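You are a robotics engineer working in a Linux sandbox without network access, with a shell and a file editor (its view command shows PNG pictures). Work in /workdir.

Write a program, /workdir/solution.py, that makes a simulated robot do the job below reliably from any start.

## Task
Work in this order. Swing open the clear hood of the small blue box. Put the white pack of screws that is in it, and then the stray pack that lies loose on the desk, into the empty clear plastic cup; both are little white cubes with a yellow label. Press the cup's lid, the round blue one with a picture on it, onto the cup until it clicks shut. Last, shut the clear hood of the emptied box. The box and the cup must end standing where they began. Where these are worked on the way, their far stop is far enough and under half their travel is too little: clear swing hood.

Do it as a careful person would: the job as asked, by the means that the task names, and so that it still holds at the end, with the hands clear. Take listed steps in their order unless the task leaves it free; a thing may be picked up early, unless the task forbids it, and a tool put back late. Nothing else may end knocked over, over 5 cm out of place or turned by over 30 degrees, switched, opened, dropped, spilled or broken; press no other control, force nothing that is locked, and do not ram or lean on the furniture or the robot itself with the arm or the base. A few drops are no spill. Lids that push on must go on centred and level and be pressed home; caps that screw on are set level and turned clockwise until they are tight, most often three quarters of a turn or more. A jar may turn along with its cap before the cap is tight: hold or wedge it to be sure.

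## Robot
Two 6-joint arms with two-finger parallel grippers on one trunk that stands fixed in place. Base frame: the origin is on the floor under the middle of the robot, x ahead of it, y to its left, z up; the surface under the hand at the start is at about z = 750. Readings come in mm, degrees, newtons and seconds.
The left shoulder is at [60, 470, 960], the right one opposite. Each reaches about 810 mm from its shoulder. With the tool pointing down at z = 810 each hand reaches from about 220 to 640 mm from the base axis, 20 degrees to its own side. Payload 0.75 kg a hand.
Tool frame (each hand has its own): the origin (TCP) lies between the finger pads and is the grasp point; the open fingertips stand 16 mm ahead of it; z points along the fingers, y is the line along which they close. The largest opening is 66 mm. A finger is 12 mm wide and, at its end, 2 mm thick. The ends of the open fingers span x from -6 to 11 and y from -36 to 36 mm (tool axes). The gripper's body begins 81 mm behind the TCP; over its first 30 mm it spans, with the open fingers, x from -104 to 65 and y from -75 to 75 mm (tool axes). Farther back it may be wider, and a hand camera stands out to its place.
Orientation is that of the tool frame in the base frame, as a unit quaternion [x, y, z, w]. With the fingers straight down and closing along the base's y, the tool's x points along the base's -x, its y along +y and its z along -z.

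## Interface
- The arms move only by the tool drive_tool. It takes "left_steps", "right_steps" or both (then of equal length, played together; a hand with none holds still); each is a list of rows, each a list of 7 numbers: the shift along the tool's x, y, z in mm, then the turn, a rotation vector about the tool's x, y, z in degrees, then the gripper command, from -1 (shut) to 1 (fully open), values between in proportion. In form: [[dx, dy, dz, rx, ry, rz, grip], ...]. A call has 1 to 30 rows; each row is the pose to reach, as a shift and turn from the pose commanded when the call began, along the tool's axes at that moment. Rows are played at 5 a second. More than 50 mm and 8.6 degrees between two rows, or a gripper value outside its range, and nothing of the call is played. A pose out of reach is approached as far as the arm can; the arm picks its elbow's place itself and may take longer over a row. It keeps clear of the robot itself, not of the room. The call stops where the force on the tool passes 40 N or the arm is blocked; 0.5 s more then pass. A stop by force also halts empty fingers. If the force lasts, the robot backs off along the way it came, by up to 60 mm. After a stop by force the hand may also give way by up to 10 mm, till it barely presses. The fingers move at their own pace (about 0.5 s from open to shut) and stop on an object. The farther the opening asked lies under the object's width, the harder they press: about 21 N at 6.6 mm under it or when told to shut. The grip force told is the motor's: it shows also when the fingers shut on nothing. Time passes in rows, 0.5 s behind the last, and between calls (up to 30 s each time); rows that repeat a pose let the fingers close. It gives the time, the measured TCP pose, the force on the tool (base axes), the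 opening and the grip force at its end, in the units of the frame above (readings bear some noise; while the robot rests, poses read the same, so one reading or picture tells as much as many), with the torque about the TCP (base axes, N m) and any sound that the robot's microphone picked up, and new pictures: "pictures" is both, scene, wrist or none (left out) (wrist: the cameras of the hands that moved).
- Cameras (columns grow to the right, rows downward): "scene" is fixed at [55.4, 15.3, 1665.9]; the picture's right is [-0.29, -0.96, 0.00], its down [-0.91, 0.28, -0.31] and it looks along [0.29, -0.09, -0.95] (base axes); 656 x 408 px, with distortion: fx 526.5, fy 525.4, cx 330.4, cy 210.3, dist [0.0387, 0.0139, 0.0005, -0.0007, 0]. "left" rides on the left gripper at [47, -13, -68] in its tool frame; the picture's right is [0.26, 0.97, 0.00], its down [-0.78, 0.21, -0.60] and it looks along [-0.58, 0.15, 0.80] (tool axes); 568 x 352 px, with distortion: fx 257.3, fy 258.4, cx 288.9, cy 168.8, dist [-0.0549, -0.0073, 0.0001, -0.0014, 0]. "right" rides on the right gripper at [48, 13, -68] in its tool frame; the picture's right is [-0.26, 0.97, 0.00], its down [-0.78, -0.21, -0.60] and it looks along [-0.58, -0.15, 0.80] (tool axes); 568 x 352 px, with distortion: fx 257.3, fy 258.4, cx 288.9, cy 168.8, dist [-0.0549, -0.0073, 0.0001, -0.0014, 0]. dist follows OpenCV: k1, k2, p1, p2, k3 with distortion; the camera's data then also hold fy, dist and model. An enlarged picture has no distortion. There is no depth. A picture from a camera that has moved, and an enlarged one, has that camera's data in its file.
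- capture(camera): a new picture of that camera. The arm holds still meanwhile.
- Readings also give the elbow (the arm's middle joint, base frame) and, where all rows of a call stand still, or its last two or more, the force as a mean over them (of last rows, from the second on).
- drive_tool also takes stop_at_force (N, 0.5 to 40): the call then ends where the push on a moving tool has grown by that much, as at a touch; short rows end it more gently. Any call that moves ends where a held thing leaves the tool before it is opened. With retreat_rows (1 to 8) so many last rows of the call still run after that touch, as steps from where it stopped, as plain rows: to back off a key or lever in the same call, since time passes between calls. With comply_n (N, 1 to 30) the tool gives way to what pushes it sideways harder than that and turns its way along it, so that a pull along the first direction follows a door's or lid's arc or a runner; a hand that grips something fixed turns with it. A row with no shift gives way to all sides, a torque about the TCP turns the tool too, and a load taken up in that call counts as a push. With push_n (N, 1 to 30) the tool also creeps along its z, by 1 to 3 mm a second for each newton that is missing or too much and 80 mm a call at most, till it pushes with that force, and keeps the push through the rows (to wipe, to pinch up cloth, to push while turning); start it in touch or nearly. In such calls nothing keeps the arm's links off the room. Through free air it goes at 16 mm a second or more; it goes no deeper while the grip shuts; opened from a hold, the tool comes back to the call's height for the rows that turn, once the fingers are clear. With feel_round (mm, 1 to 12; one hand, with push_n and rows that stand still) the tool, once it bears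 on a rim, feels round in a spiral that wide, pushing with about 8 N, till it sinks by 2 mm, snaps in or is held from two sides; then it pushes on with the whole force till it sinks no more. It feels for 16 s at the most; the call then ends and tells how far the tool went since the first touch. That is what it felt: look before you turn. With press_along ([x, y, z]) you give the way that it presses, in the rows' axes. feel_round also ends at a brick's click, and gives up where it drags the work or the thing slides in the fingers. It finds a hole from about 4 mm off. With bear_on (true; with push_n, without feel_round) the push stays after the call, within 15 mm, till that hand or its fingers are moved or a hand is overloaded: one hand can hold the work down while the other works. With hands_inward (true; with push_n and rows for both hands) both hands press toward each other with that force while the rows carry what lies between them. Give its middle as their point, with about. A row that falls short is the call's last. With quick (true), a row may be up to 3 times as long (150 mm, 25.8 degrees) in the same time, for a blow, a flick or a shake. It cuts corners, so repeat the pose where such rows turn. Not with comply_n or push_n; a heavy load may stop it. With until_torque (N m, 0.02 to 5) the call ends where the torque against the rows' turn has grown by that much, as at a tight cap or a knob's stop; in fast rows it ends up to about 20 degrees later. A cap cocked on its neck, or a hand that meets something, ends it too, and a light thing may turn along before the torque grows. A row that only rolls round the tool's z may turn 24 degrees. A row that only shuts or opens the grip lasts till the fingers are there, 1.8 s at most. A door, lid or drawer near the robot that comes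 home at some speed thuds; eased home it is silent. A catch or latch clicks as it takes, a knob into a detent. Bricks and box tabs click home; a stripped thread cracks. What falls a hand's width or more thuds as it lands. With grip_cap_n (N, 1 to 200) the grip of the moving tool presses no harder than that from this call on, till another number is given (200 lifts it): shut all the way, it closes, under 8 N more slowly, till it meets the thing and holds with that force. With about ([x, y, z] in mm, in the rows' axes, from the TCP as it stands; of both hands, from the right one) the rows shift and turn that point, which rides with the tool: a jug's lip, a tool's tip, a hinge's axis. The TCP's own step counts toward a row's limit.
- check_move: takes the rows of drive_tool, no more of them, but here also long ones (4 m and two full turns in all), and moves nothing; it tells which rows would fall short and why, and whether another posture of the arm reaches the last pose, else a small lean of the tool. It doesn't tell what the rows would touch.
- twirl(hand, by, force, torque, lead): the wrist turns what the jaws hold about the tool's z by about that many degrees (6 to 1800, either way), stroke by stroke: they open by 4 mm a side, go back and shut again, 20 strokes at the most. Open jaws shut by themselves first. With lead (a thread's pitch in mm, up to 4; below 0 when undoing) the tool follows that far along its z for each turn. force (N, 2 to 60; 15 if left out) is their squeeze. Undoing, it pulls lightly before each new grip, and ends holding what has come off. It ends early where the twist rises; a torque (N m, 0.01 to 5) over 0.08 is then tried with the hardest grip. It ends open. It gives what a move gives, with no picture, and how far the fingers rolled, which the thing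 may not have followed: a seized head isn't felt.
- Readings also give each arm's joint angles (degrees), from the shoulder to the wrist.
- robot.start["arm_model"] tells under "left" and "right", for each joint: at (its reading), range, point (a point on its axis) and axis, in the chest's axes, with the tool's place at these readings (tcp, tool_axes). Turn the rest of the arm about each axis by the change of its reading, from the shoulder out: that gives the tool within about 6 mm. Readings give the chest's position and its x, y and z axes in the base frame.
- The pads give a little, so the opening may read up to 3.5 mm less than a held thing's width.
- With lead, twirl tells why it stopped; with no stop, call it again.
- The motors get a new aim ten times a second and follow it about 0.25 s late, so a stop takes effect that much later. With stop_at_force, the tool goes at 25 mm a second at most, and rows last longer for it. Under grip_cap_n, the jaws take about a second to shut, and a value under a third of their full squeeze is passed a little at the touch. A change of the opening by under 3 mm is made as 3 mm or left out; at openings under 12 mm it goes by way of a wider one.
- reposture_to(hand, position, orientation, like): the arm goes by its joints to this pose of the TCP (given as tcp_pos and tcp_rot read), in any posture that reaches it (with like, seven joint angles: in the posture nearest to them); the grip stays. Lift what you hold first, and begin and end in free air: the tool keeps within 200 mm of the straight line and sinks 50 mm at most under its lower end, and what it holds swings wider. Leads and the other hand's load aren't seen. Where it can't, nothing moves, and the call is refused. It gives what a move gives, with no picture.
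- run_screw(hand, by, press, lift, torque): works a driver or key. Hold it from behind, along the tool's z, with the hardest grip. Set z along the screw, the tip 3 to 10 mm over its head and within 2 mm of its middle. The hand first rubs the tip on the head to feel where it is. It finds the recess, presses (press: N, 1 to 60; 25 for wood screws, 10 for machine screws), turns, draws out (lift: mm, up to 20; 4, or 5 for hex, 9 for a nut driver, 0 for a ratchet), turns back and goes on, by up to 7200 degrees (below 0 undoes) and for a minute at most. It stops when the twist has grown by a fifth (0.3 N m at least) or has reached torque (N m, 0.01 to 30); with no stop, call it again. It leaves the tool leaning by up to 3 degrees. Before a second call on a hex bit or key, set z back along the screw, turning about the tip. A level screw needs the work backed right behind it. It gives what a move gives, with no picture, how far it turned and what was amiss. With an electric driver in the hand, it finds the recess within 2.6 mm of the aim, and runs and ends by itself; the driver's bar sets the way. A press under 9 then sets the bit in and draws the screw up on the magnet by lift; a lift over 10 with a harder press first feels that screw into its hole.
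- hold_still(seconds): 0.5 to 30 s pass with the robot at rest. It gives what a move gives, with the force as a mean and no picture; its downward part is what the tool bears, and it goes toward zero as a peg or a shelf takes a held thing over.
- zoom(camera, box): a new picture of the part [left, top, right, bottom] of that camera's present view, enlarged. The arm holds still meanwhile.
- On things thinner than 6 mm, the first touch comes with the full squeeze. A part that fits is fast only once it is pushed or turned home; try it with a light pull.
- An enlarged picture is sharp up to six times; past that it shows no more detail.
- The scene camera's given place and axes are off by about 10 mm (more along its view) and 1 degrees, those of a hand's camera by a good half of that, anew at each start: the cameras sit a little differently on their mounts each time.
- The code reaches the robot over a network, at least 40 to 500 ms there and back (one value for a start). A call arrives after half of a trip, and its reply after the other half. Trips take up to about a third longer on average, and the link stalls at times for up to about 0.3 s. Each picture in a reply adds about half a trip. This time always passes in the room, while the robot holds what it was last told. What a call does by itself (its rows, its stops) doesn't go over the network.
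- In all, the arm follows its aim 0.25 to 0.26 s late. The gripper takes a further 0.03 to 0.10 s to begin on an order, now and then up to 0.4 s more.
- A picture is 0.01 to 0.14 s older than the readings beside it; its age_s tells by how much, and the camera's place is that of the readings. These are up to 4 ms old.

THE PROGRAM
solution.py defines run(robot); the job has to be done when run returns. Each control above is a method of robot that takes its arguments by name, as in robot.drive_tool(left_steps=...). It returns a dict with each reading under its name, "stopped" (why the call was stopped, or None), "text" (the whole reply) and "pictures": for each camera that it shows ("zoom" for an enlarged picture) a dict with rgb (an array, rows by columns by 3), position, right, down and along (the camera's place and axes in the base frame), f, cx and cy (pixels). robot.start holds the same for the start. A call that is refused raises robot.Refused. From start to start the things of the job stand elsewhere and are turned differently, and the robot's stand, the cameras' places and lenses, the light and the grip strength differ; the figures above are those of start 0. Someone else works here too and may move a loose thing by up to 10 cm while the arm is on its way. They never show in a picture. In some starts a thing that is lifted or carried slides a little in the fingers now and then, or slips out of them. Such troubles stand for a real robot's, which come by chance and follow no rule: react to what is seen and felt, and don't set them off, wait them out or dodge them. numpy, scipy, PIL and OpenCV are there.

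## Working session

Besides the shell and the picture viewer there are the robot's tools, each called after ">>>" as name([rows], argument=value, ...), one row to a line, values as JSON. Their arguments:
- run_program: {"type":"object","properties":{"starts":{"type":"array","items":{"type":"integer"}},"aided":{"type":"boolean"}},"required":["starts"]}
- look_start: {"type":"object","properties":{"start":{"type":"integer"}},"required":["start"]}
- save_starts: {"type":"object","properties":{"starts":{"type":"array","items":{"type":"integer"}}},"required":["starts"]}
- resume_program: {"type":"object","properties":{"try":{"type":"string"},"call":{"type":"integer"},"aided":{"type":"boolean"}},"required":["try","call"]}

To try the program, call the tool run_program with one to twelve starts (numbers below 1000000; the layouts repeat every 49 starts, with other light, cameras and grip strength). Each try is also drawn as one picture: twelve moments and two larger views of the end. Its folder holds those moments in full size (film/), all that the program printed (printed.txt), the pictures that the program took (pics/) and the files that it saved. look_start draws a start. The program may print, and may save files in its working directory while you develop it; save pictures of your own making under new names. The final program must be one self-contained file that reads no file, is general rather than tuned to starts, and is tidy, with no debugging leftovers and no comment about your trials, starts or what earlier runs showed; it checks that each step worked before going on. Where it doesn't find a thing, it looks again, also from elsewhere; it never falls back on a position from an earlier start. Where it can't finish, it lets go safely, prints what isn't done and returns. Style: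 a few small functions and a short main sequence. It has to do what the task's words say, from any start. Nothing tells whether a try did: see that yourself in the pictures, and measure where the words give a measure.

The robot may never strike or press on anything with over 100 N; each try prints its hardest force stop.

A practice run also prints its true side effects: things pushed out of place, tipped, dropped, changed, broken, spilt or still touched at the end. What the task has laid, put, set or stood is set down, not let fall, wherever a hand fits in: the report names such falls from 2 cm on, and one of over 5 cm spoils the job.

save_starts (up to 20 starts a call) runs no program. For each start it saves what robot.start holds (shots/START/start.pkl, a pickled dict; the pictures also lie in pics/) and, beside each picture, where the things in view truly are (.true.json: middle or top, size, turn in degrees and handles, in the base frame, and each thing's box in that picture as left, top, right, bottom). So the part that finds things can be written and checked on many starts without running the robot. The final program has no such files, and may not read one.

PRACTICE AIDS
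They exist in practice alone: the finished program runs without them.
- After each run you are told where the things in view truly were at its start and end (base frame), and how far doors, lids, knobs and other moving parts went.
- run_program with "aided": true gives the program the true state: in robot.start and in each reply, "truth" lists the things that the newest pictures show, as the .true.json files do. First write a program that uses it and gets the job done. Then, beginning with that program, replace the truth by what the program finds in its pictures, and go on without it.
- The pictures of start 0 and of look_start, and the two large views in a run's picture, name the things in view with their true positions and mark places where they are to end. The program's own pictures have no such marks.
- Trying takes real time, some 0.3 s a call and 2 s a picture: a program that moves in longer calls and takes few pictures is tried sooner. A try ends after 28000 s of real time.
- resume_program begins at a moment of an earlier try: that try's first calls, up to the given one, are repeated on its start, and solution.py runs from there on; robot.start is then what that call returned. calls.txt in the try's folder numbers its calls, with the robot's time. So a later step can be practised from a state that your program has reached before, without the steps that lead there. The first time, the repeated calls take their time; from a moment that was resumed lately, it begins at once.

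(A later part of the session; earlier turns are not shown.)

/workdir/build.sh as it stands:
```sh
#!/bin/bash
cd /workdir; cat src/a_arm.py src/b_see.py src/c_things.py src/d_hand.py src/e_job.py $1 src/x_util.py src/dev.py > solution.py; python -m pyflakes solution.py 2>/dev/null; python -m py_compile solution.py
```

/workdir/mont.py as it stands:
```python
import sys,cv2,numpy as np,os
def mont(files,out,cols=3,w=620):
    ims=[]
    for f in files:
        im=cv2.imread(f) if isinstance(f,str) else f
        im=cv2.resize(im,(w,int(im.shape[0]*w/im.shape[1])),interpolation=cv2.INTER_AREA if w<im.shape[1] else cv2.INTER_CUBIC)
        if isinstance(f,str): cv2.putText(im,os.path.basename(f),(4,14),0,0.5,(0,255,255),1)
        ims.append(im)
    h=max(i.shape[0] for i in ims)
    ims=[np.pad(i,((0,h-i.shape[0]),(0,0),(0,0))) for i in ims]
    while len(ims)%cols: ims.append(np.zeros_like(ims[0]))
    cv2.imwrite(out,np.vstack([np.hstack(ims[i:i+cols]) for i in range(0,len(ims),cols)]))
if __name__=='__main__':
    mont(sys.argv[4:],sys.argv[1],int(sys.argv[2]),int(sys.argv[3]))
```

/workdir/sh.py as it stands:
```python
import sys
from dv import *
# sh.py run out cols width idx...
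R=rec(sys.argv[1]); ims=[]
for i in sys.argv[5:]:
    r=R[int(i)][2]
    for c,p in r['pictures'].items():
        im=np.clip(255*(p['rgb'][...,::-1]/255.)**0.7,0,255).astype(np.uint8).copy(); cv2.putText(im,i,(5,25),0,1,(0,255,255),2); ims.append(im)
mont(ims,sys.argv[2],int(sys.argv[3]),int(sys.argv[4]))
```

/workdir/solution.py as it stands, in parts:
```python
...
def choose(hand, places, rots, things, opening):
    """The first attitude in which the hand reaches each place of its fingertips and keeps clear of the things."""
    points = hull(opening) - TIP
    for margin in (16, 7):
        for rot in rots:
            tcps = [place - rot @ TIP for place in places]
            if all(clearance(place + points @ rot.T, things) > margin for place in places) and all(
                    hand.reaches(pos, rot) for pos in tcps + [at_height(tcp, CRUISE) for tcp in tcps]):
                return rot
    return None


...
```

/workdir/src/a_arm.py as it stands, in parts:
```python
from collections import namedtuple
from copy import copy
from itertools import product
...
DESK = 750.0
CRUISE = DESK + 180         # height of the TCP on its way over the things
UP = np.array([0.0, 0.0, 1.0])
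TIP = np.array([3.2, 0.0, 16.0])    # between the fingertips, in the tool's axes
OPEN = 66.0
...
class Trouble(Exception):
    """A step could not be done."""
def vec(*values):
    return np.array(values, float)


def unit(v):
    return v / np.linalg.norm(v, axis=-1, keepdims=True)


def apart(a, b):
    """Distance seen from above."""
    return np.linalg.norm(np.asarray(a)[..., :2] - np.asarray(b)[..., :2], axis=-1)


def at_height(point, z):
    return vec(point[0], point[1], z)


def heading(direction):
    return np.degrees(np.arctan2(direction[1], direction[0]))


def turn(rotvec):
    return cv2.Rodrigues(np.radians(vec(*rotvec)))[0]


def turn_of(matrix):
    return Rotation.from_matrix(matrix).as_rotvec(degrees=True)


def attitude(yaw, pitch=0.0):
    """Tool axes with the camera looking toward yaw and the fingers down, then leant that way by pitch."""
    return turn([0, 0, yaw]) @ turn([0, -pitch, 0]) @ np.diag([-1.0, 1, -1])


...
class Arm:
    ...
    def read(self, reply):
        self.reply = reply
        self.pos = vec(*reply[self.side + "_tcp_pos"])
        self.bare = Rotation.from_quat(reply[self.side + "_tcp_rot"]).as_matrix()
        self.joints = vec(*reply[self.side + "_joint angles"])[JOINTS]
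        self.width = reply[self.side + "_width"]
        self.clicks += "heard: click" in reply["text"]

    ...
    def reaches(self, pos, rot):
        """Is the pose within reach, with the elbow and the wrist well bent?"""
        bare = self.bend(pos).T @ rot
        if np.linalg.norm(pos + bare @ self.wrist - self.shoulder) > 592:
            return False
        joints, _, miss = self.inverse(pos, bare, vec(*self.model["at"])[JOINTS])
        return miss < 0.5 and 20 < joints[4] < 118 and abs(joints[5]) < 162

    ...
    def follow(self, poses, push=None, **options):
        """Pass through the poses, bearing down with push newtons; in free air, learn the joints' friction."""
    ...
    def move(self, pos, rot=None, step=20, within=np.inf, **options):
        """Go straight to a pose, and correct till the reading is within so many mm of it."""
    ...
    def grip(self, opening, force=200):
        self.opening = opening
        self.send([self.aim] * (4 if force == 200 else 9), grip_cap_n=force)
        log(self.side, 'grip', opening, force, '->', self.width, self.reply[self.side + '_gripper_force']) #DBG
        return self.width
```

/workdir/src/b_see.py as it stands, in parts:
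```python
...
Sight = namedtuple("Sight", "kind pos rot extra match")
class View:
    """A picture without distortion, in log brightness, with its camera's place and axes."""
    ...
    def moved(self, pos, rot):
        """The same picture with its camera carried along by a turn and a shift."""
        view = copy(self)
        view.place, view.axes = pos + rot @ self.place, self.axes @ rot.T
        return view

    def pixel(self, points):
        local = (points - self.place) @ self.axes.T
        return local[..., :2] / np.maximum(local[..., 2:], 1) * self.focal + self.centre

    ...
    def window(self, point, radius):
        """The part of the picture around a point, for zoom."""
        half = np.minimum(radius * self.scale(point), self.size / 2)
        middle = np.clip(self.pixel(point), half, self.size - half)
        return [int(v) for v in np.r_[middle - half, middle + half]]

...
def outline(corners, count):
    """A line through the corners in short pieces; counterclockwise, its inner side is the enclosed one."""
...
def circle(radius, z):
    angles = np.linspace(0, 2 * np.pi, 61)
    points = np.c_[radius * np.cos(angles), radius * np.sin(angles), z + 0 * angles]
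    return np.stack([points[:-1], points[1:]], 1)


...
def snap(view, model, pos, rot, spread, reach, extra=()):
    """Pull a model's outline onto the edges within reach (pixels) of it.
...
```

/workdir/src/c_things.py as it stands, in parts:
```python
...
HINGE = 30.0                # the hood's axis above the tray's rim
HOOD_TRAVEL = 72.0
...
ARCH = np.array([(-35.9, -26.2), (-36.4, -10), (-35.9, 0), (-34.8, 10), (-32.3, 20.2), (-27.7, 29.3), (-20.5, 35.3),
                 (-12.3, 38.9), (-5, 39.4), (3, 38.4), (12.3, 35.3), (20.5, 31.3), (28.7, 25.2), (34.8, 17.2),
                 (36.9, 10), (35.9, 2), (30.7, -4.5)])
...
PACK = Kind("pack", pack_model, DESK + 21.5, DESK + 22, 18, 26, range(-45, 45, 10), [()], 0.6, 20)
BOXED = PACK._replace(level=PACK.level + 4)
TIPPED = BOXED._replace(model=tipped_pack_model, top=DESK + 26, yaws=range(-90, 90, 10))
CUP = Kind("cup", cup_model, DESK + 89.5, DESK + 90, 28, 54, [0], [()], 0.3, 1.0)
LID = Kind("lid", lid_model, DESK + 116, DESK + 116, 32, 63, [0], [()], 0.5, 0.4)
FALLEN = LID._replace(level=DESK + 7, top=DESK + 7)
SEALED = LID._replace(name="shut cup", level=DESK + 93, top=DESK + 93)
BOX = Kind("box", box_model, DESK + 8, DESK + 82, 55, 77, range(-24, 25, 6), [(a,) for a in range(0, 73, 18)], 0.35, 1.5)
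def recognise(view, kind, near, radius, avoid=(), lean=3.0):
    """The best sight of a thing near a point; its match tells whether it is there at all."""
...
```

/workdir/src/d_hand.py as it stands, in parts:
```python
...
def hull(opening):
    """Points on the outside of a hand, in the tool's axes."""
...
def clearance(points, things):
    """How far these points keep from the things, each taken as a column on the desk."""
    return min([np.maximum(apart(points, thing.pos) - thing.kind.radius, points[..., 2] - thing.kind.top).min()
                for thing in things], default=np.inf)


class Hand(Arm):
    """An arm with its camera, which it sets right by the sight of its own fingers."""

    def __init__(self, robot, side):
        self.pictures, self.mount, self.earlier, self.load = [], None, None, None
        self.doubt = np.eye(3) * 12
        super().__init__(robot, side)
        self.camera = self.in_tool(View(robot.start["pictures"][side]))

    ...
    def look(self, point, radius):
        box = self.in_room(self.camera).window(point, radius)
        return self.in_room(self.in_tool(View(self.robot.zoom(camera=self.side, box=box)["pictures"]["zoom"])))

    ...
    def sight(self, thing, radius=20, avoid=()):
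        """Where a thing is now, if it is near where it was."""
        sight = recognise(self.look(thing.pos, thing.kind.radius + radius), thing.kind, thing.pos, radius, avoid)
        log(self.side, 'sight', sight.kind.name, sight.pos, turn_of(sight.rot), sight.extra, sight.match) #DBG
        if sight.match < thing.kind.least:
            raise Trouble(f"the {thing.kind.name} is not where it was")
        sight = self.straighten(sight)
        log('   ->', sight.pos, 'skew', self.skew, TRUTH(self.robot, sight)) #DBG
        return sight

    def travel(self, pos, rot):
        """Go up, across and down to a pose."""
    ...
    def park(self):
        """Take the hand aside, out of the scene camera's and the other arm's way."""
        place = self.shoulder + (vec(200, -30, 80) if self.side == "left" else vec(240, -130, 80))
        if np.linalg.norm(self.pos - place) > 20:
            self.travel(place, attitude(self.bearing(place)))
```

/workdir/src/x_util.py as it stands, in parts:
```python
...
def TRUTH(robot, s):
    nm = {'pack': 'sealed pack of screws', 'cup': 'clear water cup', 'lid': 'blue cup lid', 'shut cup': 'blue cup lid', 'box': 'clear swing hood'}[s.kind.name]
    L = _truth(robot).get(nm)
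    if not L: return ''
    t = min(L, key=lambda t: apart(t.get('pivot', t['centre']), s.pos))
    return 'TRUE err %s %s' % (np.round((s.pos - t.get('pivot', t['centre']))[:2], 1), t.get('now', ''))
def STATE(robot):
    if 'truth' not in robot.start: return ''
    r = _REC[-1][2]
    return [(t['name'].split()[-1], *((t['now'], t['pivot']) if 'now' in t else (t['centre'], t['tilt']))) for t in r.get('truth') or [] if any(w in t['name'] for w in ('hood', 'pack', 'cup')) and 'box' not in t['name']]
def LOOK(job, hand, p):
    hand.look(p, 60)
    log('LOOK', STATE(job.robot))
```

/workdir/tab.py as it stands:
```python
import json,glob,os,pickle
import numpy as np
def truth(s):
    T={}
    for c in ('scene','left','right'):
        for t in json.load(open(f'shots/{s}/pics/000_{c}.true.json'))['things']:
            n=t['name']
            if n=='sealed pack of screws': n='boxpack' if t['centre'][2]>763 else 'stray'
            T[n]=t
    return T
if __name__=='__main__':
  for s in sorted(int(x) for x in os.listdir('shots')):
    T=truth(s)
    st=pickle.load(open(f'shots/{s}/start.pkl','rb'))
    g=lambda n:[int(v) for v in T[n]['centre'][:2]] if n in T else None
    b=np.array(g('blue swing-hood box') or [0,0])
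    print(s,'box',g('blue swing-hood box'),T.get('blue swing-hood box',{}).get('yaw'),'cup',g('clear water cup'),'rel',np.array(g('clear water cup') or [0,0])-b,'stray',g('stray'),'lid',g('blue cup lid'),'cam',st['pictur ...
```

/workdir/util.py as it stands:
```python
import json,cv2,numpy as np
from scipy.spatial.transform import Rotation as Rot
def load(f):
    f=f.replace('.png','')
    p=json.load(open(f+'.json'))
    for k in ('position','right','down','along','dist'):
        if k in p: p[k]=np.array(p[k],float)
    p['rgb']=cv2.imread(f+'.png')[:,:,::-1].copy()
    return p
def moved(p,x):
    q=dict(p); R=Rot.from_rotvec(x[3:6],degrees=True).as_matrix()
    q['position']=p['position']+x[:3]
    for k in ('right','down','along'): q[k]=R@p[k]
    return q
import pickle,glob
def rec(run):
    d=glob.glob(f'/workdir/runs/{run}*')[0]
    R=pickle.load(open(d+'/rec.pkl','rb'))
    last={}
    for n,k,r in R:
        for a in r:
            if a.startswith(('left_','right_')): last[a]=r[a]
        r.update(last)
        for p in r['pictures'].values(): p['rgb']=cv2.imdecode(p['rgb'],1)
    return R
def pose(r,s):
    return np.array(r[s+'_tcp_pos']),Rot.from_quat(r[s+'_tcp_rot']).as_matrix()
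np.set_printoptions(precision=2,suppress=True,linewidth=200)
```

```bash
cd /workdir
python - <<'E'
s=open('src/a_arm.py').read()
s=s.replace('''self.clicks += "heard: click" in reply["text"]''','''self.clicks += bool(re.search("heard:.*(click|snap)", reply["text"]))''')
s="import re\n"+s
open('src/a_arm.py','w').write(s)
E
cat > src/e_job.py <<'E'


# ---------------------------------------------------------------- finding things and ways to them

class Job:
    """The two hands, what each thing may look like, where it was last seen, and where it has to end."""

    def __init__(self, robot):
        self.robot, self.things, self.homes, self.misses, self.sealed = robot, {}, {}, [], False
        self.wanted = {"box": [BOX], "lid": [LID, FALLEN], "cup": [CUP], "stray": [PACK, TIPPED]}
        self.left, self.right = Hand(robot, "left"), Hand(robot, "right")

    def use(self, hand):
        (self.right if hand is self.left else self.left).park()
        return hand

    def others(self, *names):
        return [thing for name, thing in self.things.items() if name not in names]

    def place(self, name, pos, kind=None):
        kind = kind or self.things[name].kind
        self.things[name] = self.things[name]._replace(kind=kind, pos=at_height(pos, kind.level))

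    def see(self, hand, name, radius=20):
        sight = hand.sight(self.things[name], radius)
        if sight is None:
            self.misses.append((name, self.things[name].pos))
        self.things[name] = must(sight, f"the {name} is not where it was")
        return sight


def must(value, complaint):
    if value is None or value is False:
        raise Trouble(complaint)
    return value


def scene_views(job, centres):
    overview = View(job.robot.capture(camera="scene")["pictures"]["scene"])
    return [View(job.robot.zoom(camera="scene", box=overview.window(centre, 160))["pictures"]["zoom"])
            for centre in centres]


def hand_views(job, centres):
    views = []
    for centre in centres:
        hand = job.use(job.left if centre[1] >= 0 else job.right)
        rot = attitude(hand.bearing(centre))
        hand.travel(at_height(centre, CRUISE + 60) + 125 * rot[:, 0], rot)
        views.append(hand.look(centre, 160))
    return views


def survey(job, viewer):
    """Search the whole desk for the things."""
    centres = [vec(x, y, DESK + 50) for y in (200, 0, -200, -400) for x in (290, 490)]
    views, found = viewer(job, centres), {}
    for name, kinds in job.wanted.items():
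        avoid = [sight for other, sight in found.items() if (name, other) != ("pack", "box")]
        sights = [recognise(view, kind, centre, 145, avoid, 0.7 if viewer is scene_views else 3)
                  for view, centre in zip(views, centres) for kind in kinds]

        def merit(sight):
            missed = sum(apart(sight.pos, pos) < 45 for missing, pos in job.misses if missing == name)
            return sight.match * 0.8 ** missed - min(apart(sight.pos, job.things.get(name, sight).pos), 100) / 800

        sight = max(sights, key=merit)
        log('survey', name, sight.kind.level, sight.pos, np.array(sorted(s.match for s in sights)[-6:]) * 100, TRUTH(job.robot, sight)) #DBG
        must(bool(sight.match > sight.kind.least), f"the {name} is not to be seen")
        found[name] = sight._replace(pos=at_height(sight.pos, sight.kind.level), rot=turn([0, 0, heading(sight.rot[:, 0])]))
    job.things.update(found)


def choose(hand, places, rots, things, opening):
    """The first attitude in which the hand reaches each place of its fingertips and keeps clear of the things."""
    points = hull(opening) - TIP
    for margin in (16, 7):
        for rot in rots:
            tcps = [place - rot @ TIP for place in places]
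            if all(clearance(place + points @ rot.T, things) > margin for place in places) and all(
                    hand.reaches(pos, rot) for pos in tcps + [at_height(tcp, CRUISE) for tcp in tcps]):
                return rot
    return None


def attitudes(hand, point, pitches, yaws=range(0, 360, 15)):
    """Attitudes in the order of liking: upright first, and facing away from the shoulder."""
    bearing = hand.bearing(point)
    pairs = [((yaw - bearing + 180) % 360 - 180, pitch) for yaw in yaws for pitch in pitches]
    return [attitude(bearing + yaw, pitch) for yaw, pitch in sorted(pairs, key=lambda p: abs(p[0]) + 10 * abs(p[1]))]


def home_in(job, hand, name, rot, gaps):
    """Come down on a thing along the fingers, looking at it from each of these distances."""
    thing = job.things[name]
    hand.travel(thing.pos - gaps[0] * rot[:, 2], rot)
    thing = job.see(hand, name, 55)
    for gap in gaps[1:]:
        hand.move(thing.pos - gap * rot[:, 2], rot)
        thing = job.see(hand, name)
    return thing


def on_box(box, x, z, y=0):
    """A point measured from the middle of the hood's axis."""
    return box.pos + box.rot @ [x, y, HINGE + z]


def free_spots(job, name, near, room):
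    """Places on the desk before the box with this much room round them, the nearest first."""
    corner = at_height(job.things["box"].pos, DESK)
    spots = [corner + [x, y, 0] for x in range(-170, -49, 20) for y in range(-400, 1, 20)]
    spots = [spot for spot in spots if clearance(spot, job.others(name)) > room]
    return sorted(spots, key=lambda spot: apart(spot, near))


# ---------------------------------------------------------------- taking and setting down

def close_on(job, hand, name, force):
    """Shut the fingers on a thing and note how it sits in them."""
    thing = job.things[name]
    width = hand.grip(0, force)
    must(thing.kind.width - 8 < width < thing.kind.width + 3, f"the {name} is not in the fingers")
    hand.load = Load(name, (thing.pos - hand.pos) @ hand.rot, np.degrees(np.arccos(-hand.rot[2, 2])))


def release(job, hand, back):
    """Open the fingers where they are and draw them back; the thing is taken to stand where it was held."""
    job.place(hand.load.name, hand.pos + hand.rot @ hand.load.offset)
    hand.load = None
    hand.grip(min(hand.width + 16, OPEN))
    hand.move(hand.pos + back, step=8)
    hand.opening = OPEN


def set_down(job, hand):
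    """Set what the hand holds on a free spot of the desk, where the right hand can take it from above."""
    name, offset, pitch = hand.load
    for spot in free_spots(job, name, hand.pos, 50):
        tips, others = [spot + 10 * UP], job.others(name)
        if choose(job.right, tips, attitudes(job.right, spot, [0], range(0, 360, 45)), others, OPEN) is not None:
            rot = choose(hand, tips, attitudes(hand, spot, [min(pitch, 50)]), others, OPEN)
            if rot is not None:
                break
    else:
        raise Trouble(f"there is no room for the {name}")
    kind = {LID.name: FALLEN, PACK.name: TIPPED if job.things[name].kind is TIPPED else PACK}[job.things[name].kind.name]
    place = at_height(spot, kind.level + 2) - rot @ offset
    hand.travel(place + 25 * UP, rot)
    hand.move(place, rot, 6)
    job.things[name] = job.things[name]._replace(kind=kind, rot=turn([0, 0, heading(rot[:, 1])]))
    release(job, hand, 45 * UP)


def pinch(job, hand, name, rot, depth, force):
    """Take a round thing by its rim; the fingers come down beside it and slide in level."""
    hand.opening = OPEN
    thing = home_in(job, hand, name, rot, (110, 55))
    aside, depth = 24 * unit(at_height(rot[:, 0], 0)), min(depth, thing.pos[2] - DESK - 2)
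    hand.move(thing.pos + aside + 8 * UP - rot @ TIP, rot)
    hand.move(thing.pos + aside - depth * UP - rot @ TIP, rot, 6, within=1.5)
    thing = job.see(hand, name, 10)
    hand.move(thing.pos - depth * UP - rot @ TIP, rot, 5)
    close_on(job, hand, name, force)
    return thing


# ---------------------------------------------------------------- the hood

def arch(angle):
    return outline(np.insert(ARCH, 1, 0, 1), 240)[:, 0] @ turn([0, angle, 0]).T


def stance(job):
    """How the left hand gets at the hood, one finger before it and one behind.

    Gives a function from the fingertips' place and the lean back about the hood's axis to the
    tool's pose, and the least lean.
    """
    box, points = job.things["box"], hull(OPEN) - TIP
    for margin, least, side, pitch in product((16, 6), (20, 10, 0), (0, -22, 22), (0, 10, 20)):
        def pose(x, z, lean):
            rot = box.rot @ turn([0, -lean, 0]) @ attitude(-90, pitch)
            return on_box(box, x, z, side) - rot @ TIP, rot

        pos, rot = pose(-8, 12, least + 18)
        if clearance(pos + (points + TIP) @ rot.T, job.others("box", "pack")) > margin and job.left.reaches(*pose(20, 45, least)):
            return pose, least
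    raise Trouble("there is no way to the hood")


def view_box(job):
    """Look at the box from the side, where the hood's angle shows."""
    hand = job.use(job.left)
    hand.opening = OPEN
    fresh = apart(hand.pos, job.things["box"].pos) > 100
    for offset in ([-45, 0, 165], [-20, 0, 122])[not fresh:]:
        rot = stance(job)[0](0, 0, 25)[1]
        hand.travel(on_box(job.things["box"], 0, -15) - rot @ offset, rot)
        box = job.see(hand, "box", 45 if fresh else 30)
    job.homes.setdefault("box", box.pos)
    return box


def twist_hood(job, angle, push):
    """Bear down with the open fingers astride the hood and turn it past its catch; then slide the box home."""
    hand, box, (place, least) = job.left, job.things["box"], stance(job)
    leans = np.linspace(least + max(angle, 0), least - min(angle, 0), int(abs(angle) / 3) + 1)
    points = arch(box.extra[0] + leans[0])
    level = max(z for z in np.arange(0, 35, 0.5) if np.ptp(points[points[:, 2] > z, 0]) > OPEN)
    chord = points[points[:, 2] > level, 0]

    def pose(lean, gap=0, shift=0):
        x, _, z = turn([0, -lean, 0]) @ [(chord.min() + chord.max()) / 2, 0, level + gap]
        pos, rot = place(x, z, lean)
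        return pos + shift, rot

    hand.move(*pose(leans[0], 32))
    hand.move(*pose(leans[0], 5), 6)
    hand.follow([pose(leans[0])] * 2, push / 3)
    clicks = hand.clicks
    for lean in leans:
        hand.follow([pose(lean)], push)
        log('twist', lean, hand.pos - pose(lean)[0], vec(*hand.reply['left_contact_force']), STATE(job.robot)[:1]) #DBG
        if hand.clicks > clicks and angle < 0:
            break
    way = job.homes["box"] - box.pos
    hand.follow([pose(lean, 0, part * way) for part in np.linspace(0, 1, 6)], 6)
    hand.move(*pose(lean, 32, way), 6)
    job.place("box", job.homes["box"])


def roll_hood(job, first, last):
    """Take the loose hood along with the shut fingertips, from one angle off the upright to another."""
    hand, (place, least), points = job.left, stance(job), arch(job.things["box"].extra[0])
    radius = np.interp(first, np.degrees(np.arctan2(points[:, 0], points[:, 2])), np.linalg.norm(points, axis=1))

    def pose(angle, gap):
        x, _, z = turn([0, angle, 0]) @ UP * (radius + gap)
        return place(x, z, least + 5)

    hand.opening = 0
    hand.move(*pose(first, 22))
    hand.move(*pose(first, 4), 6)
    hand.follow([pose(angle, -5) for angle in np.r_[first, np.linspace(first, last, 15)]], 0)
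    log('roll', last, hand.pos - pose(last, 0)[0], vec(*hand.reply['left_contact_force']), STATE(job.robot)[:1]) #DBG
    hand.move(*pose(last, 14), 6)
    hand.move(at_height(hand.pos, DESK + 135))


def open_hood(job):
    bring_cup(job, True)
    pushes = iter((18, 24, 28, 28))
    for _ in range(9):
        angle = view_box(job).extra[0]
        if angle > HOOD_TRAVEL - 7:
            return
        if angle < 10:
            twist_hood(job, 22, must(next(pushes, None), "the hood's catch does not give"))
        else:
            roll_hood(job, 6, 6 + min(45, HOOD_TRAVEL + 8 - angle))
    raise Trouble("the hood does not open")


def shut_hood(job):
    pushes, clicks = iter((14, 20, 26)), job.left.clicks
    for _ in range(9):
        box = view_box(job)
        angle, latched = box.extra[0], job.left.clicks > clicks
        if angle > 14:
            roll_hood(job, -8, -8 - min(42, angle))
        elif not latched:
            twist_hood(job, -13 - angle, must(next(pushes, None), "the hood's catch does not take"))
        elif apart(box.pos, job.homes["box"]) > 8:
            twist_hood(job, 0, 8)
        else:
            return
    raise Trouble("the hood does not shut")


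# ---------------------------------------------------------------- the packs

def unbox(job):
    """Draw the pack out from under the open hood and set it on the desk."""
    bring_cup(job, True)
    hand = job.use(job.left)
    box = home_in(job, hand, "box", job.things["box"].rot @ attitude(0, 30), (150, 105))
    job.things["pack"] = box._replace(kind=BOXED, pos=at_height(box.pos, BOXED.level))
    job.wanted["pack"] = [PACK, TIPPED]
    x, y, _ = (job.see(hand, "pack", 25).pos - box.pos) @ box.rot
    log('pack in box', x, y, heading(box.rot.T @ job.things['pack'].rot[:, 0])) #DBG
    rot = box.rot @ attitude(0, 57)
    grasp = on_box(box, min(x - 2, -6), -23, y) - rot @ [0, 0, 16]
    hand.opening = 40
    hand.move(grasp - 75 * rot[:, 2], rot)
    hand.move(grasp - 35 * rot[:, 2], rot, within=1.5)
    hand.move(grasp, rot, 6)
    LOOK(job, hand, job.things['pack'].pos) #DBG
    close_on(job, hand, "pack", 16)
    hand.move(grasp - 60 * rot[:, 2] + 2 * UP, rot, 6)
    set_down(job, hand)


def way_to_pack(job, hand, name):
    pack = job.things[name]
    rots = attitudes(hand, pack.pos, (0, 15, 30), heading(pack.rot[:, 0]) + np.arange(4) * 90)
    return choose(hand, [pack.pos - 10 * UP], rots, job.others(name), 44)


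def take_pack(job, hand, name):
    rot = must(way_to_pack(job, job.use(hand), name), f"there is no way to the {name}")
    hand.opening = OPEN
    pack = home_in(job, hand, name, rot, (160, 90, 45))
    rot = turn([0, 0, (heading(pack.rot[:, 0]) - heading(rot[:, 1]) + 45) % 90 - 45]) @ rot
    grasp = at_height(pack.pos, pack.kind.top - 11) - rot @ TIP
    hand.opening = 44
    hand.move(grasp - 20 * rot[:, 2], rot, within=1.5)
    hand.move(grasp, rot, 6)
    close_on(job, hand, name, 16)
    hand.move(grasp + 30 * UP, rot, 8)


def put_in_cup(job, name):
    """Let a pack go inside the cup's mouth, as deep as the fingers fit."""
    if name not in job.things or apart(job.things[name].pos, job.things["box"].pos) < 35:
        unbox(job)
    bring_cup(job)
    if way_to_pack(job, job.right, name) is None:
        take_pack(job, job.left, name)
        set_down(job, job.left)
    hand = job.right
    take_pack(job, hand, name)
    rot = must(over_cup(job), "there is no way to the cup")
    cup = home_in(job, hand, "cup", rot, (105, 60))
    hand.move(cup.pos + 20 * UP - rot @ TIP, rot, within=1.5)
    hand.move(cup.pos - 4 * UP - rot @ TIP, rot, 6)
    must(hand.width > 15, f"the {name} has left the fingers")
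    hand.load = None
    hand.grip(hand.width + 7)
    hand.move(cup.pos + 30 * UP - rot @ TIP, rot, 8)
    hand.opening = OPEN
    hand.move(cup.pos + 45 * UP - 25 * rot[:, 0], rot)
    LOOK(job, hand, cup.pos) #DBG
    del job.things[name], job.wanted[name]


# ---------------------------------------------------------------- the cup and its lid

def over_cup(job):
    cup = job.things["cup"]
    return choose(job.right, [cup.pos - 8 * UP], attitudes(job.right, cup.pos, (0, 10)), job.others("cup"), OPEN)


def before_box(job, thing):
    """Would the left hand meet this thing while it reaches into the box?"""
    box = job.things["box"]
    return clearance(on_box(box, -10, -23) + (hull(OPEN) - TIP) @ (box.rot @ attitude(0, 57)).T, [thing]) < 22


def way_for_cup(job, spots):
    """The first of these spots to which the right hand can carry the cup low, and its attitude for that."""
    cup, others = job.things["cup"], job.others("cup")
    for spot in spots:
        way = np.linspace(cup.pos, at_height(spot, cup.pos[2]), 13)
        if clearance(way[2:-2] * [1, 1, 0], others) > cup.kind.radius:
            rot = choose(job.right, way[::6] - 10 * UP, attitudes(job.right, cup.pos, range(0, 51, 10)), others, OPEN)
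            if rot is not None:
                return spot, rot
    raise Trouble("there is no way for the cup")


def carry_cup(job, spots):
    hand, (spot, rot) = job.use(job.right), way_for_cup(job, spots)
    cup = pinch(job, hand, "cup", rot, 10, 8)
    job.homes.setdefault("cup", cup.pos)
    start, place = hand.pos, hand.pos + at_height(spot - cup.pos, 0)
    hand.move(start + 15 * UP, rot, 5)
    hand.move(place + 15 * UP, rot, 10)
    hand.move(place, rot, 4)
    release(job, hand, 30 * unit(at_height(rot[:, 0], 0)))
    hand.move(hand.pos + 40 * UP)
    must(bool(apart(home_in(job, hand, "cup", rot, [55]).pos, spot) < 10), "the cup is not where it was set")


def bring_cup(job, off_box=False):
    """Stand the cup where the right hand can work on it and, if asked, out of the way to the box."""
    cup, hand = job.things["cup"], job.right
    if over_cup(job) is None or off_box and before_box(job, cup):
        carry_cup(job, (spot for spot in free_spots(job, "cup", cup.pos, 70)
                        if not before_box(job, cup._replace(pos=spot + vec(0, 15, 0)))
                        and hand.reaches(at_height(spot, CRUISE + 20), attitude(hand.bearing(spot)))))


def return_cup(job):
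    if "cup" in job.homes and apart(job.homes["cup"], job.things["cup"].pos) > 10:
        carry_cup(job, [job.homes["cup"]])


def lay_lid(job):
    """Take the lid and lay it on the cup, centred and level."""
    bring_cup(job)
    hand, lid = job.use(job.right), job.things["lid"]
    above = must(over_cup(job), "there is no way to the cup")
    cup = home_in(job, hand, "cup", above, (90, 35))
    rot = must(choose(hand, [lid.pos - 9 * UP], attitudes(hand, lid.pos, (0, 10, 20)), job.others("lid", "stand"), OPEN),
               "there is no way to the lid")
    lid = pinch(job, hand, "lid", rot, 9, 16)
    if lid.kind is LID:
        job.things["stand"] = lid
    hand.move(hand.pos + 30 * UP, rot, 6)
    hand.travel(cup.pos + 45 * UP, above)
    middle = hand.pos + hand.rot @ hand.load.offset
    held = snap(hand.look(middle, 45), lid_model, middle, hand.rot @ rot.T, [3, 3, 3, 5, 5, .01], 12)
    log('held', (held.pos - hand.pos) @ hand.rot, hand.load.offset, turn_of(held.rot), held.match) #DBG
    must(bool(held.match > LID.least), "the lid has shifted in the fingers")
    rot = turn(np.degrees(np.cross(above @ hand.rot.T @ held.rot[:, 2], UP))) @ above
    seat = at_height(cup.pos, SEALED.level + 1.5) - rot @ hand.rot.T @ (held.pos - hand.pos)
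    hand.move(seat + 12 * UP, rot, 6, within=1)
    hand.move(seat, rot, 3)
    hand.follow([(seat, rot)] * 2, 2)
    log('lid', hand.pos - seat, vec(*hand.reply['right_contact_force']), hand.width, STATE(job.robot)) #DBG
    release(job, hand, 50 * UP)
    del job.things["lid"], job.wanted["lid"]
    job.wanted["cup"] = [SEALED]
    job.place("cup", cup.pos, SEALED)


def press_lid(job):
    """Press on the middle of the lid with the fingertips, harder and harder, till it clicks."""
    hand, rot = job.use(job.right), must(over_cup(job), "there is no way to the cup")
    touch, clicks = home_in(job, hand, "cup", rot, [50]).pos - rot @ TIP, hand.clicks
    hand.opening = 30
    hand.move(touch + 15 * UP, rot, within=1.5)
    hand.move(touch + 3 * UP, rot, 4)
    for push in (4, 8, 12, 16, 19, 22, 25, 27, 29, 31):
        hand.follow([(touch, rot)] * 2, push)
        log('press', push, hand.pos - touch, vec(*hand.reply['right_contact_force']), STATE(job.robot)[-2:]) #DBG
        if hand.clicks > clicks:
            break
    hand.follow([(touch, rot)] * 2, 4)
    hand.move(touch + 40 * UP, rot, 8)
    hand.opening = OPEN


def shut_cup(job):
    if "lid" in job.wanted:
        job.laid = job.right.clicks
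        lay_lid(job)
    if job.right.clicks == job.laid:
        press_lid(job)
    must(job.right.clicks > job.laid, "the lid does not click")
    home_in(job, job.right, "cup", must(over_cup(job), "there is no way to the cup"), [50])


# ---------------------------------------------------------------- the job

def let_go(job, hand):
    """Set down what a hand still holds, and take the hand away."""
    if hand.load and hand.grip(0, 8) < 12:
        job.place(hand.load.name, hand.pos)
        hand.load = None
    if hand.load and hand.load.name == "cup":
        hand.move(at_height(hand.pos, job.things["cup"].kind.level - (hand.rot @ hand.load.offset)[2]), step=4)
        release(job, hand, 40 * UP)
    if not hand.load and hand.opening == 0 and hand.width > 12:
        hand.grip(min(hand.width + 10, OPEN))
    if hand.pos[2] < CRUISE - 30:
        hand.move(hand.pos - 60 * hand.rot[:, 2], step=8)
    if hand.load:
        set_down(job, hand)
    hand.opening = OPEN
    hand.park()


def attempt(job, step):
    """Do a step; after trouble clear the hands, find the things anew, by turns with other cameras, and try again."""
    for viewer in (None if job.things else scene_views, scene_views, scene_views, hand_views, scene_views, hand_views):
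        try:
            if viewer:
                let_go(job, job.left)
                let_go(job, job.right)
                survey(job, viewer)
            step(job)
            return True
        except (Trouble, job.robot.Refused) as trouble:
            print("Trouble:", trouble)
            log('TROUBLE', trouble, STATE(job.robot)) #DBG
    return False


def run(robot):
    job = Job(robot)
    steps = [("open the hood", open_hood),
             ("put the box's pack into the cup", lambda job: put_in_cup(job, "pack")),
             ("put the stray pack into the cup", lambda job: put_in_cup(job, "stray")),
             ("press the lid onto the cup", shut_cup),
             ("stand the cup where it began", return_cup),
             ("shut the hood", shut_hood)]
    while steps and attempt(job, steps[0][1]):
        steps.pop(0)
    for hand in (job.left, job.right):
        with suppress(Trouble, robot.Refused):
            let_go(job, hand)
    print("Not done: " + ", ".join(words for words, _ in steps) if steps else "Done.")
E
python - <<'E'
s=open('/workdir/src/a_arm.py').read()
s=s.replace("from copy import copy","from contextlib import suppress\nfrom copy import copy")
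open('/workdir/src/a_arm.py','w').write(s)
s=open('/workdir/src/d_hand.py').read()
s=s.replace('''            raise Trouble(f"the {thing.kind.name} is not where it was")''','''            return None''')
s=s.replace('''class Hand(Arm):''','''# What a hand holds: its name, its place in the tool's axes, and the hand's pitch when it took it.
Load = namedtuple("Load", "name offset pitch")


class Hand(Arm):''')
open('/workdir/src/d_hand.py','w').write(s)
E
./build.sh
cat > plan.py <<'E'
import sys,pickle,time
from tab import truth
def log(*a): pass
for f in ('a_arm','b_see','c_things','d_hand','e_job'): exec(open(f'/workdir/src/{f}.py').read())
np.set_printoptions(precision=0,suppress=True)
def desc(rot,hand,p):
    if rot is None: return 'NONE'
    return 'y%+d p%d'%((heading(rot[:,1])-90-hand.bearing(p)+180)%360-180,round(np.degrees(np.arccos(-rot[2,2]))))
def mk(s):
    class Rb: start=pickle.load(open(f'shots/{s}/start.pkl','rb'))
    job=Job(Rb); T=truth(s)
    b=T['clear swing hood']['pivot'] if 'clear swing hood' in T else [522,75,0]
    def S(k,p,yaw=0,e=()): return Sight(k,at_height(p,k.level),turn([0,0,yaw]),vec(*e),1)
    job.things={'box':S(BOX,b,0,[0]),'lid':S(LID,[b[0]+7-49,b[1]-325]),'cup':S(CUP,T['clear water cup']['centre']),'stray':S(PACK,T['stray']['centre'],T['stray']['yaw'])}
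    return job
def plan(job):
    out=[]; home=job.things['cup'].pos; box=job.things['box']; moved=[]
    def fake_carry(job,spots):
        spot,rot=way_for_cup(job,spots); p=job.things['cup'].pos
        out.append('cup->%s d%d %s'%((spot-box.pos)[:2],apart(spot,p),desc(rot,job.right,p))); job.place('cup',spot); moved.append(1)
    globals()['carry_cup']=fake_carry
    def st():
        f,l=stance(job); p,r=f(0,0,0); return 'st(%d,%d,%d)'%(l,round((p+r@TIP-box.pos)[1]),round(np.degrees(np.arccos(-r[2,2]))))
    try:
        bring_cup(job,True); out.append(st())
        if before_box(job,job.things['stray']): out.append('STRAYINWAY')
        hand=job.left; job.things['pack']=box._replace(kind=BOXED); hand.load=Load('pack',vec(0,0,10),57); hand.pos=on_box(box,-70,20)
        def trav(p,r): out.append('relay%s %s'%((p-box.pos)[:2],desc(r,hand,p))); hand.pos=p; hand.bare=r
        hand.travel=trav; hand.move=lambda *a,**k:0; hand.grip=lambda *a:0
        set_down(job,hand)
        out.append('pk '+desc(way_to_pack(job,job.right,'pack'),job.right,job.things['pack'].pos)); del job.things['pack']
        out.append('sy '+desc(way_to_pack(job,job.right,'stray'),job.right,job.things['stray'].pos))
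        out.append('cup '+desc(over_cup(job),job.right,job.things['cup'].pos)); del job.things['stray']
        lid=job.things['lid']; out.append('lid '+desc(choose(job.right,[lid.pos-9*UP],attitudes(job.right,lid.pos,(0,10,20)),job.others('lid'),OPEN),job.right,lid.pos))
        job.place('cup',job.things['cup'].pos,SEALED)
        if moved: fake_carry(job,[home])
        out.append(st())
    except Trouble as t: out.append('TROUBLE %s'%t)
    return ' | '.join(out)
if __name__=='__main__':
  for s in [int(a) for a in sys.argv[1:]] or [s for s in range(49) if s!=5]:
    t=time.time(); print(s,plan(mk(s)),'%.0fs'%(time.time()-t),flush=True)
E
python plan.py
```

```text
0 cup->[ -90. -140.] d178 y-49 p40 | st(20,0,10) | relay[-117.  -36.] y+30 p50 | pk y+86 p0 | sy y-81 p30 | cup y+3 p0 | lid y-4 p0 | TROUBLE there is no way for the cup 0s
1 cup->[ -90. -140.] d57 y-7 p0 | st(20,0,10) | relay[-117.  -16.] y+27 p50 | pk y-87 p15 | sy y+29 p0 | cup y-2 p0 | lid y+5 p0 | cup->[-94. -83.] d57 y-2 p0 | st(20,0,20) 0s
2 cup->[ -50. -140.] d60 y-5 p10 | st(20,0,0) | relay[-137.  -56.] y+28 p50 | pk y+0 p0 | sy NONE | cup y-3 p0 | lid y+0 p0 | cup->[-35. -81.] d60 y-3 p10 | st(20,0,0) 0s
3 st(20,0,0) | relay[-166. -193.] y-65 p50 | pk y+7 p0 | sy y-112 p30 | cup y-4 p10 | lid y-4 p10 | st(20,0,0) 1s
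4 st(20,0,0) | relay[-97. -76.] y+26 p50 | pk y+4 p15 | sy y+28 p0 | cup y+32 p0 | lid y+0 p0 | st(20,0,0) 0s
6 st(20,0,0) | relay[-137.  -96.] y+28 p50 | pk NONE | sy y-43 p30 | cup y-4 p0 | lid y-6 p0 | st(20,0,0) 0s
7 st(20,0,0) | relay[-117.  -16.] y+27 p50 | pk y+2 p15 | sy y-82 p15 | cup y+2 p0 | lid y+5 p0 | st(20,0,0) 0s
8 st(20,0,0) | relay[-152. -113.] y-19 p50 | pk y-131 p0 | sy y-27 p0 | cup y+0 p0 | lid y-2 p0 | st(20,0,0) 0s
9 st(20,0,0) | relay[-117.  -96.] y+24 p50 | pk y+98 p0 | sy y-2 p0 | cup y+5 p0 | lid y+2 p0 | st(20,0,0) 1s
10 cup->[-150. -140.] d34 y+2 p0 | st(20,0,10) | relay[-117.  -16.] y+27 p50 | pk y-87 p15 | sy y+47 p0 | cup y+6 p0 | lid y+5 p0 | cup->[-165. -109.] d34 y+6 p0 | st(20,22,10) 0s
11 cup->[-170. -140.] d110 y-4 p10 | st(20,0,0) | relay[-137.  -56.] y+28 p50 | pk y-89 p0 | sy y-65 p30 | cup y+0 p0 | lid y+0 p0 | cup->[-169.  -30.] d110 y+0 p10 | st(10,0,0) 1s
12 st(20,0,0) | relay[-117.  -16.] y+27 p50 | pk y+2 p15 | sy y-57 p0 | cup y-6 p0 | lid y+5 p0 | st(20,0,0) 0s
13 st(20,0,0) | relay[-117.  -96.] y+24 p50 | pk y-81 p15 | sy y+33 p0 | cup y+0 p0 | lid y+2 p0 | st(20,0,0) 0s
14 st(20,0,10) | relay[-132.  -33.] y-19 p50 | pk y-38 p0 | sy y-3 p0 | cup y+7 p0 | lid y-7 p0 | st(20,0,10) 0s
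15 cup->[ -70. -140.] d83 y+1 p0 | st(20,0,0) | relay[-137.  -56.] y+28 p50 | pk y+0 p0 | sy y-54 p0 | cup y-4 p0 | lid y+0 p0 | cup->[-123.  -75.] d83 y-4 p0 | st(10,0,20) 0s
16 st(20,0,0) | relay[-97. -76.] y+26 p50 | pk y-85 p30 | sy y-27 p15 | cup y-2 p0 | lid y+0 p0 | st(20,0,0) 0s
17 st(20,0,0) | relay[-157. -316.] y+29 p50 | pk y-71 p30 | sy y-47 p0 | cup y+3 p10 | lid y-4 p10 | st(20,0,0) 0s
18 st(20,0,0) | relay[-117.  -16.] y+27 p50 | pk y+2 p15 | sy y-33 p0 | cup y-5 p0 | lid y+5 p0 | st(20,0,0) 0s
19 st(20,0,0) | relay[-97. -76.] y+26 p50 | pk y+4 p15 | sy y+101 p0 | cup y+33 p0 | lid y+0 p0 | st(20,0,0) 0s
20 cup->[ -90. -140.] d45 y-2 p10 | st(20,0,10) | relay[-152.  -73.] y-18 p50 | pk y-131 p0 | sy y-81 p0 | cup y-2 p0 | lid y+2 p0 | cup->[ -57. -109.] d45 y-2 p10 | st(20,0,10) 0s
21 st(20,0,10) | relay[-132.  -33.] y-19 p50 | pk y-38 p0 | sy y+60 p30 | cup y+7 p0 | lid y-7 p0 | st(20,0,10) 0s
22 cup->[-110. -140.] d95 y+4 p20 | st(20,0,10) | relay[-172.  -53.] y-17 p50 | pk y-133 p0 | sy y+8 p0 | cup y-4 p0 | lid y+2 p0 | cup->[-112.  -45.] d95 y-4 p20 | st(10,22,20) 1s
23 st(20,0,0) | relay[-97. -76.] y+26 p50 | pk y+4 p15 | sy y+20 p0 | cup y-5 p0 | lid y+0 p0 | st(20,0,0) 0s
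24 cup->[ -50. -180.] d112 y+4 p30 | st(20,0,0) | relay[-117.  -96.] y+24 p50 | pk y-81 p15 | sy y+16 p0 | cup y+3 p0 | lid y+2 p0 | cup->[  44. -119.] d112 y+3 p30 | st(20,0,0) 1s
25 st(20,0,0) | relay[-117.  -16.] y+27 p50 | pk y+2 p15 | sy y+40 p0 | cup y+0 p0 | lid y+5 p0 | st(20,0,0) 0s
26 cup->[-150. -140.] d143 y+15 p40 | st(20,0,10) | relay[-177. -218.] y+48 p50 | pk y+22 p0 | sy y+15 p0 | cup y+4 p0 | lid y-2 p0 | cup->[-117.    0.] d143 y+19 p40 | st(0,-22,20) 1s
27 cup->[ -50. -220.] d215 y+0 p20 | st(20,0,0) | relay[-97. -76.] y+26 p50 | pk y-85 p30 | sy y-11 p0 | cup y+3 p0 | lid y+0 p0 | cup->[-106.  -12.] d215 y+18 p20 | TROUBLE there is no way to the hood 0s
28 st(20,0,0) | relay[-137.  -56.] y+28 p50 | pk y+0 p0 | sy y-39 p0 | cup y-3 p0 | lid y+0 p0 | st(20,0,0) 0s
29 st(20,0,0) | relay[-177. -116.] y+28 p50 | pk y-88 p0 | sy NONE | cup y-4 p10 | lid y-2 p0 | st(20,0,10) 0s
30 st(20,0,10) | relay[-132.  -33.] y-19 p50 | pk y-38 p0 | sy y+125 p0 | cup y+42 p0 | lid y-7 p0 | st(20,0,10) 0s
31 cup->[ -90. -140.] d143 y-4 p30 | st(20,0,10) | relay[-170.  -72.] y-30 p50 | pk y-154 p0 | sy y+15 p0 | cup y+5 p0 | lid y-6 p0 | cup->[-123.    0.] d143 y+5 p30 | st(0,0,0) 0s
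32 st(20,0,0) | relay[-137.  -96.] y+28 p50 | pk y+0 p15 | sy y+39 p30 | cup y+0 p0 | lid y-6 p0 | st(20,0,0) 0s
33 cup->[-150. -140.] d57 y+4 p20 | st(20,0,10) | relay[-174. -333.] y+6 p50 | pk y-11 p15 | sy y+51 p0 | cup y+4 p0 | lid y-2 p0 | cup->[-115.  -94.] d57 y+4 p20 | st(20,22,20) 1s
34 st(20,0,0) | relay[-137.  -76.] y+31 p50 | pk y+84 p0 | sy y+8 p0 | cup y-7 p0 | lid y+4 p0 | st(20,0,0) 0s
35 st(20,0,0) | relay[-117.  -16.] y+27 p50 | pk y+2 p15 | sy y-57 p30 | cup y+10 p0 | lid y+5 p0 | st(20,0,0) 0s
36 cup->[-110. -140.] d61 y+6 p10 | st(20,0,10) | relay[-172.  -53.] y-17 p50 | pk y-133 p0 | sy y-63 p30 | cup y-3 p0 | lid y+2 p0 | cup->[-118.  -79.] d61 y-3 p10 | st(10,0,20) 1s
37 st(20,0,0) | relay[-117.  -96.] y+24 p50 | pk y+98 p0 | sy y-77 p30 | cup y-18 p0 | lid y+2 p0 | st(20,0,0) 1s
38 cup->[-150. -140.] d149 y+14 p40 | st(20,0,10) | relay[-178. -220.] y+63 p50 | pk y+37 p0 | sy NONE | cup y+4 p0 | lid y-2 p0 | cup->[-124.    7.] d149 y+19 p40 | st(0,0,10) 1s
39 cup->[-170. -140.] d74 y-4 p10 | st(20,0,0) | relay[ -86. -193.] y-61 p50 | pk y+99 p0 | sy y-18 p0 | cup y-1 p0 | lid y-6 p0 | cup->[-164.  -66.] d74 y-1 p10 | st(10,0,20) 1s
40 st(20,0,20) | relay[-137.  -36.] y+32 p50 | pk y-95 p15 | sy y-13 p0 | cup y-1 p0 | lid y-4 p0 | st(20,0,20) 0s
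41 cup->[-170. -140.] d113 y-3 p20 | st(20,0,0) | relay[ -50. -212.] y-36 p50 | pk y+47 p0 | sy y-48 p30 | cup y+2 p0 | lid y-2 p0 | cup->[-181.  -27.] d113 y+2 p20 | st(20,0,0) 1s
42 st(20,0,0) | relay[-117.  -96.] y+24 p50 | pk y+98 p0 | sy y-84 p0 | cup y+1 p0 | lid y+2 p0 | st(20,0,0) 0s
43 st(20,0,0) | relay[-97. -76.] y+26 p50 | pk y-85 p30 | sy y-44 p0 | cup y-2 p0 | lid y+0 p0 | st(20,0,0) 0s
44 cup->[ -90. -140.] d95 y+7 p20 | st(20,0,10) | relay[-152.  -73.] y-18 p50 | pk y-131 p0 | sy y+19 p0 | cup y-2 p0 | lid y+2 p0 | cup->[-84. -45.] d95 y-2 p20 | st(20,22,20) 0s
45 st(20,0,10) | relay[-117.  -36.] y+30 p50 | pk y+86 p0 | sy y+13 p0 | cup y-3 p0 | lid y-4 p0 | st(20,0,10) 0s
46 cup->[-130. -140.] d33 y-4 p0 | st(20,0,10) | relay[-170.  -52.] y-25 p50 | pk y-160 p0 | sy y-126 p30 | cup y-2 p0 | lid y+4 p0 | cup->[-129. -107.] d33 y-2 p0 | st(20,22,20) 0s
47 st(20,0,0) | relay[ -88. -193.] y-49 p50 | pk y+28 p0 | sy y-20 p0 | cup y+1 p0 | lid y-2 p0 | st(20,0,0) 0s
48 cup->[-170. -140.] d68 y+2 p0 | st(20,0,0) | relay[-170.  -52.] y-25 p50 | pk y-160 p0 | sy y+101 p0 | cup y-7 p0 | lid y+4 p0 | cup->[-198.  -78.] d68 y-7 p0 | st(20,0,0) 0s
```

```bash
cd /workdir; cat > x6.py <<'E'

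def run(robot):
    job = Job(robot)
    job.left.park()
    hand = job.right
    ov = View(robot.capture(camera="scene")["pictures"]["scene"])
    p = vec(560, -100, 1080)
    for roll in (0, 90, 45):
        rot = attitude(20, 72) @ turn([0, 0, roll])
        hand.move(p, rot, 30)
        robot.zoom(camera="scene", box=ov.window(p - 80 * rot[:, 2], 150))
E
./build.sh x6.py
```

```text
(no output)
```

>>> run_program(starts=[23], aided=true)

```text
start 23: the program ran to its end; ended at 20 s after 9 calls; force stops 0; side effects: none; picture: runs/018_start23/film.png
truly, at the start (base frame, mm): clear swing hood middle [468.0, 75.0, 803.0], turned to -0.0 degrees (shut 0.0, open 72.0); sealed pack of screws middle [467.0, 75.0, 765.0], turned -90.0 degrees; clear water cup middle [300.0, -184.0, 795.0], turned 178.0 degrees; sealed pack of screws middle [292.0, -349.0, 761.0], turned 48.0 degrees; blue cup lid middle [430.0, -250.0, 863.0], turned -90.0 degrees; white talc bottle middle [430.0, -250.0, 803.0], turned -90.0 degrees; blue bottle cap middle [538.0, 279.0, 1061.0], turned -50.0 degrees; blue swing-hood box middle [479.0, 75.0, 772.0], turned -90.0 degrees; large water bottle middle [538.0, 279.0, 907.0], turned -50.0 degrees; loudspeaker module middle [534.0, -168.0, 755.0], turned -87.0 degrees; used tissue wad middle [596.0, -201.0, 753.0]; white phone battery middle [583.0, -146.0, 755.0], turned -87.0 degrees; red precision screwdriver middle [609.0, -46.0, 754.0], turned -131.0 degrees; opened grey phone middle [597.0, -145.0, 753.0], turned -87.0 degrees; short side strap middle [522.0, -459.0, 757.0]; green main board middle [616.0, -300.0, 755.0], turned 112.0 degrees
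truly, at the end (base frame, mm): clear swing hood middle [468.0, 75.0, 803.0], turned to -0.0 degrees (shut 0.0, open 72.0); sealed pack of screws middle [467.0, 75.0, 765.0], turned -90.0 degrees; clear water cup middle [300.0, -184.0, 795.0], turned 178.0 degrees; sealed pack of screws middle [292.0, -349.0, 761.0], turned 48.0 degrees; blue cup lid middle [430.0, -250.0, 863.0], turned -90.0 degrees; steel wristwatch middle [732.0, 63.0, 899.0], turned -62.0 degrees; tissue sheet middle [807.0, -122.0, 882.0], its own corners [[796.0, -165.0, 838.0], [797.0, -165.0, 926.0], [844.0, -109.0, 926.0], [845.0, -108.0, 838.0]], 7% lying open; blue bottle cap middle [538.0, 279.0, 1061.0], turned -50.0 degrees; white phone battery middle [583.0, -146.0, 755.0], turned -87.0 degrees; watch bracelet end middle [760.0, 78.0, 897.0], turned to -0.0 degrees (shut 0.0, open 100.0); tissue roll middle [824.0, -133.0, 885.0], turned -90.0 degrees; opened grey phone middle [597.0, -145.0, 753.0], turned -87.0 degrees; red precision screwdriver middle [609.0, -46.0, 754.0], turned -131.0 degrees; black main board middle [647.0, -142.0, 755.0], turned -87.0 degrees; used tissue wad middle [596.0, -201.0, 753.0]; tissue sheet middle [837.0, -147.0, 882.0], its own corners [[845.0, -109.0, 838.0], [845.0, -109.0, 926.0], [800.0, -155.0, 927.0], [798.0, -153.0, 840.0]], 10% lying open
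truly, parts that move: clear swing hood turns from 0 (shut) to 72 (open) degrees: -0 at the start, -0 to -0 on the way, -0 at the end; watch bracelet end turns from 0 (shut) to 100 (open) degrees: -0 at the start, -0 to -0 on the way, -0 at the end
```

```bash
cd /workdir; cat > t9.py <<'E'
from dv import *
exec(open('src/d_hand.py').read())
R=rec('018'); ims=[]
for n,k,r in R:
    if n=='zoom':
        v=View(r['pictures']['zoom']); t,o=pose(r,'right')
        im=np.clip(255*(r['pictures']['zoom']['rgb'][...,::-1]/255.)**0.5,0,255).astype(np.uint8).copy()
        im=cv2.resize(im,None,fx=1.5,fy=1.5)
        for p in v.pixel(hull(66)@o.T+t): cv2.circle(im,(int(p[0]*1.5),int(p[1]*1.5)),1,(0,0,255),-1)
        ims.append(im)
mont(ims,'v/a.png',2,700); print(len(ims))
E
python t9.py
```

```text
3
```

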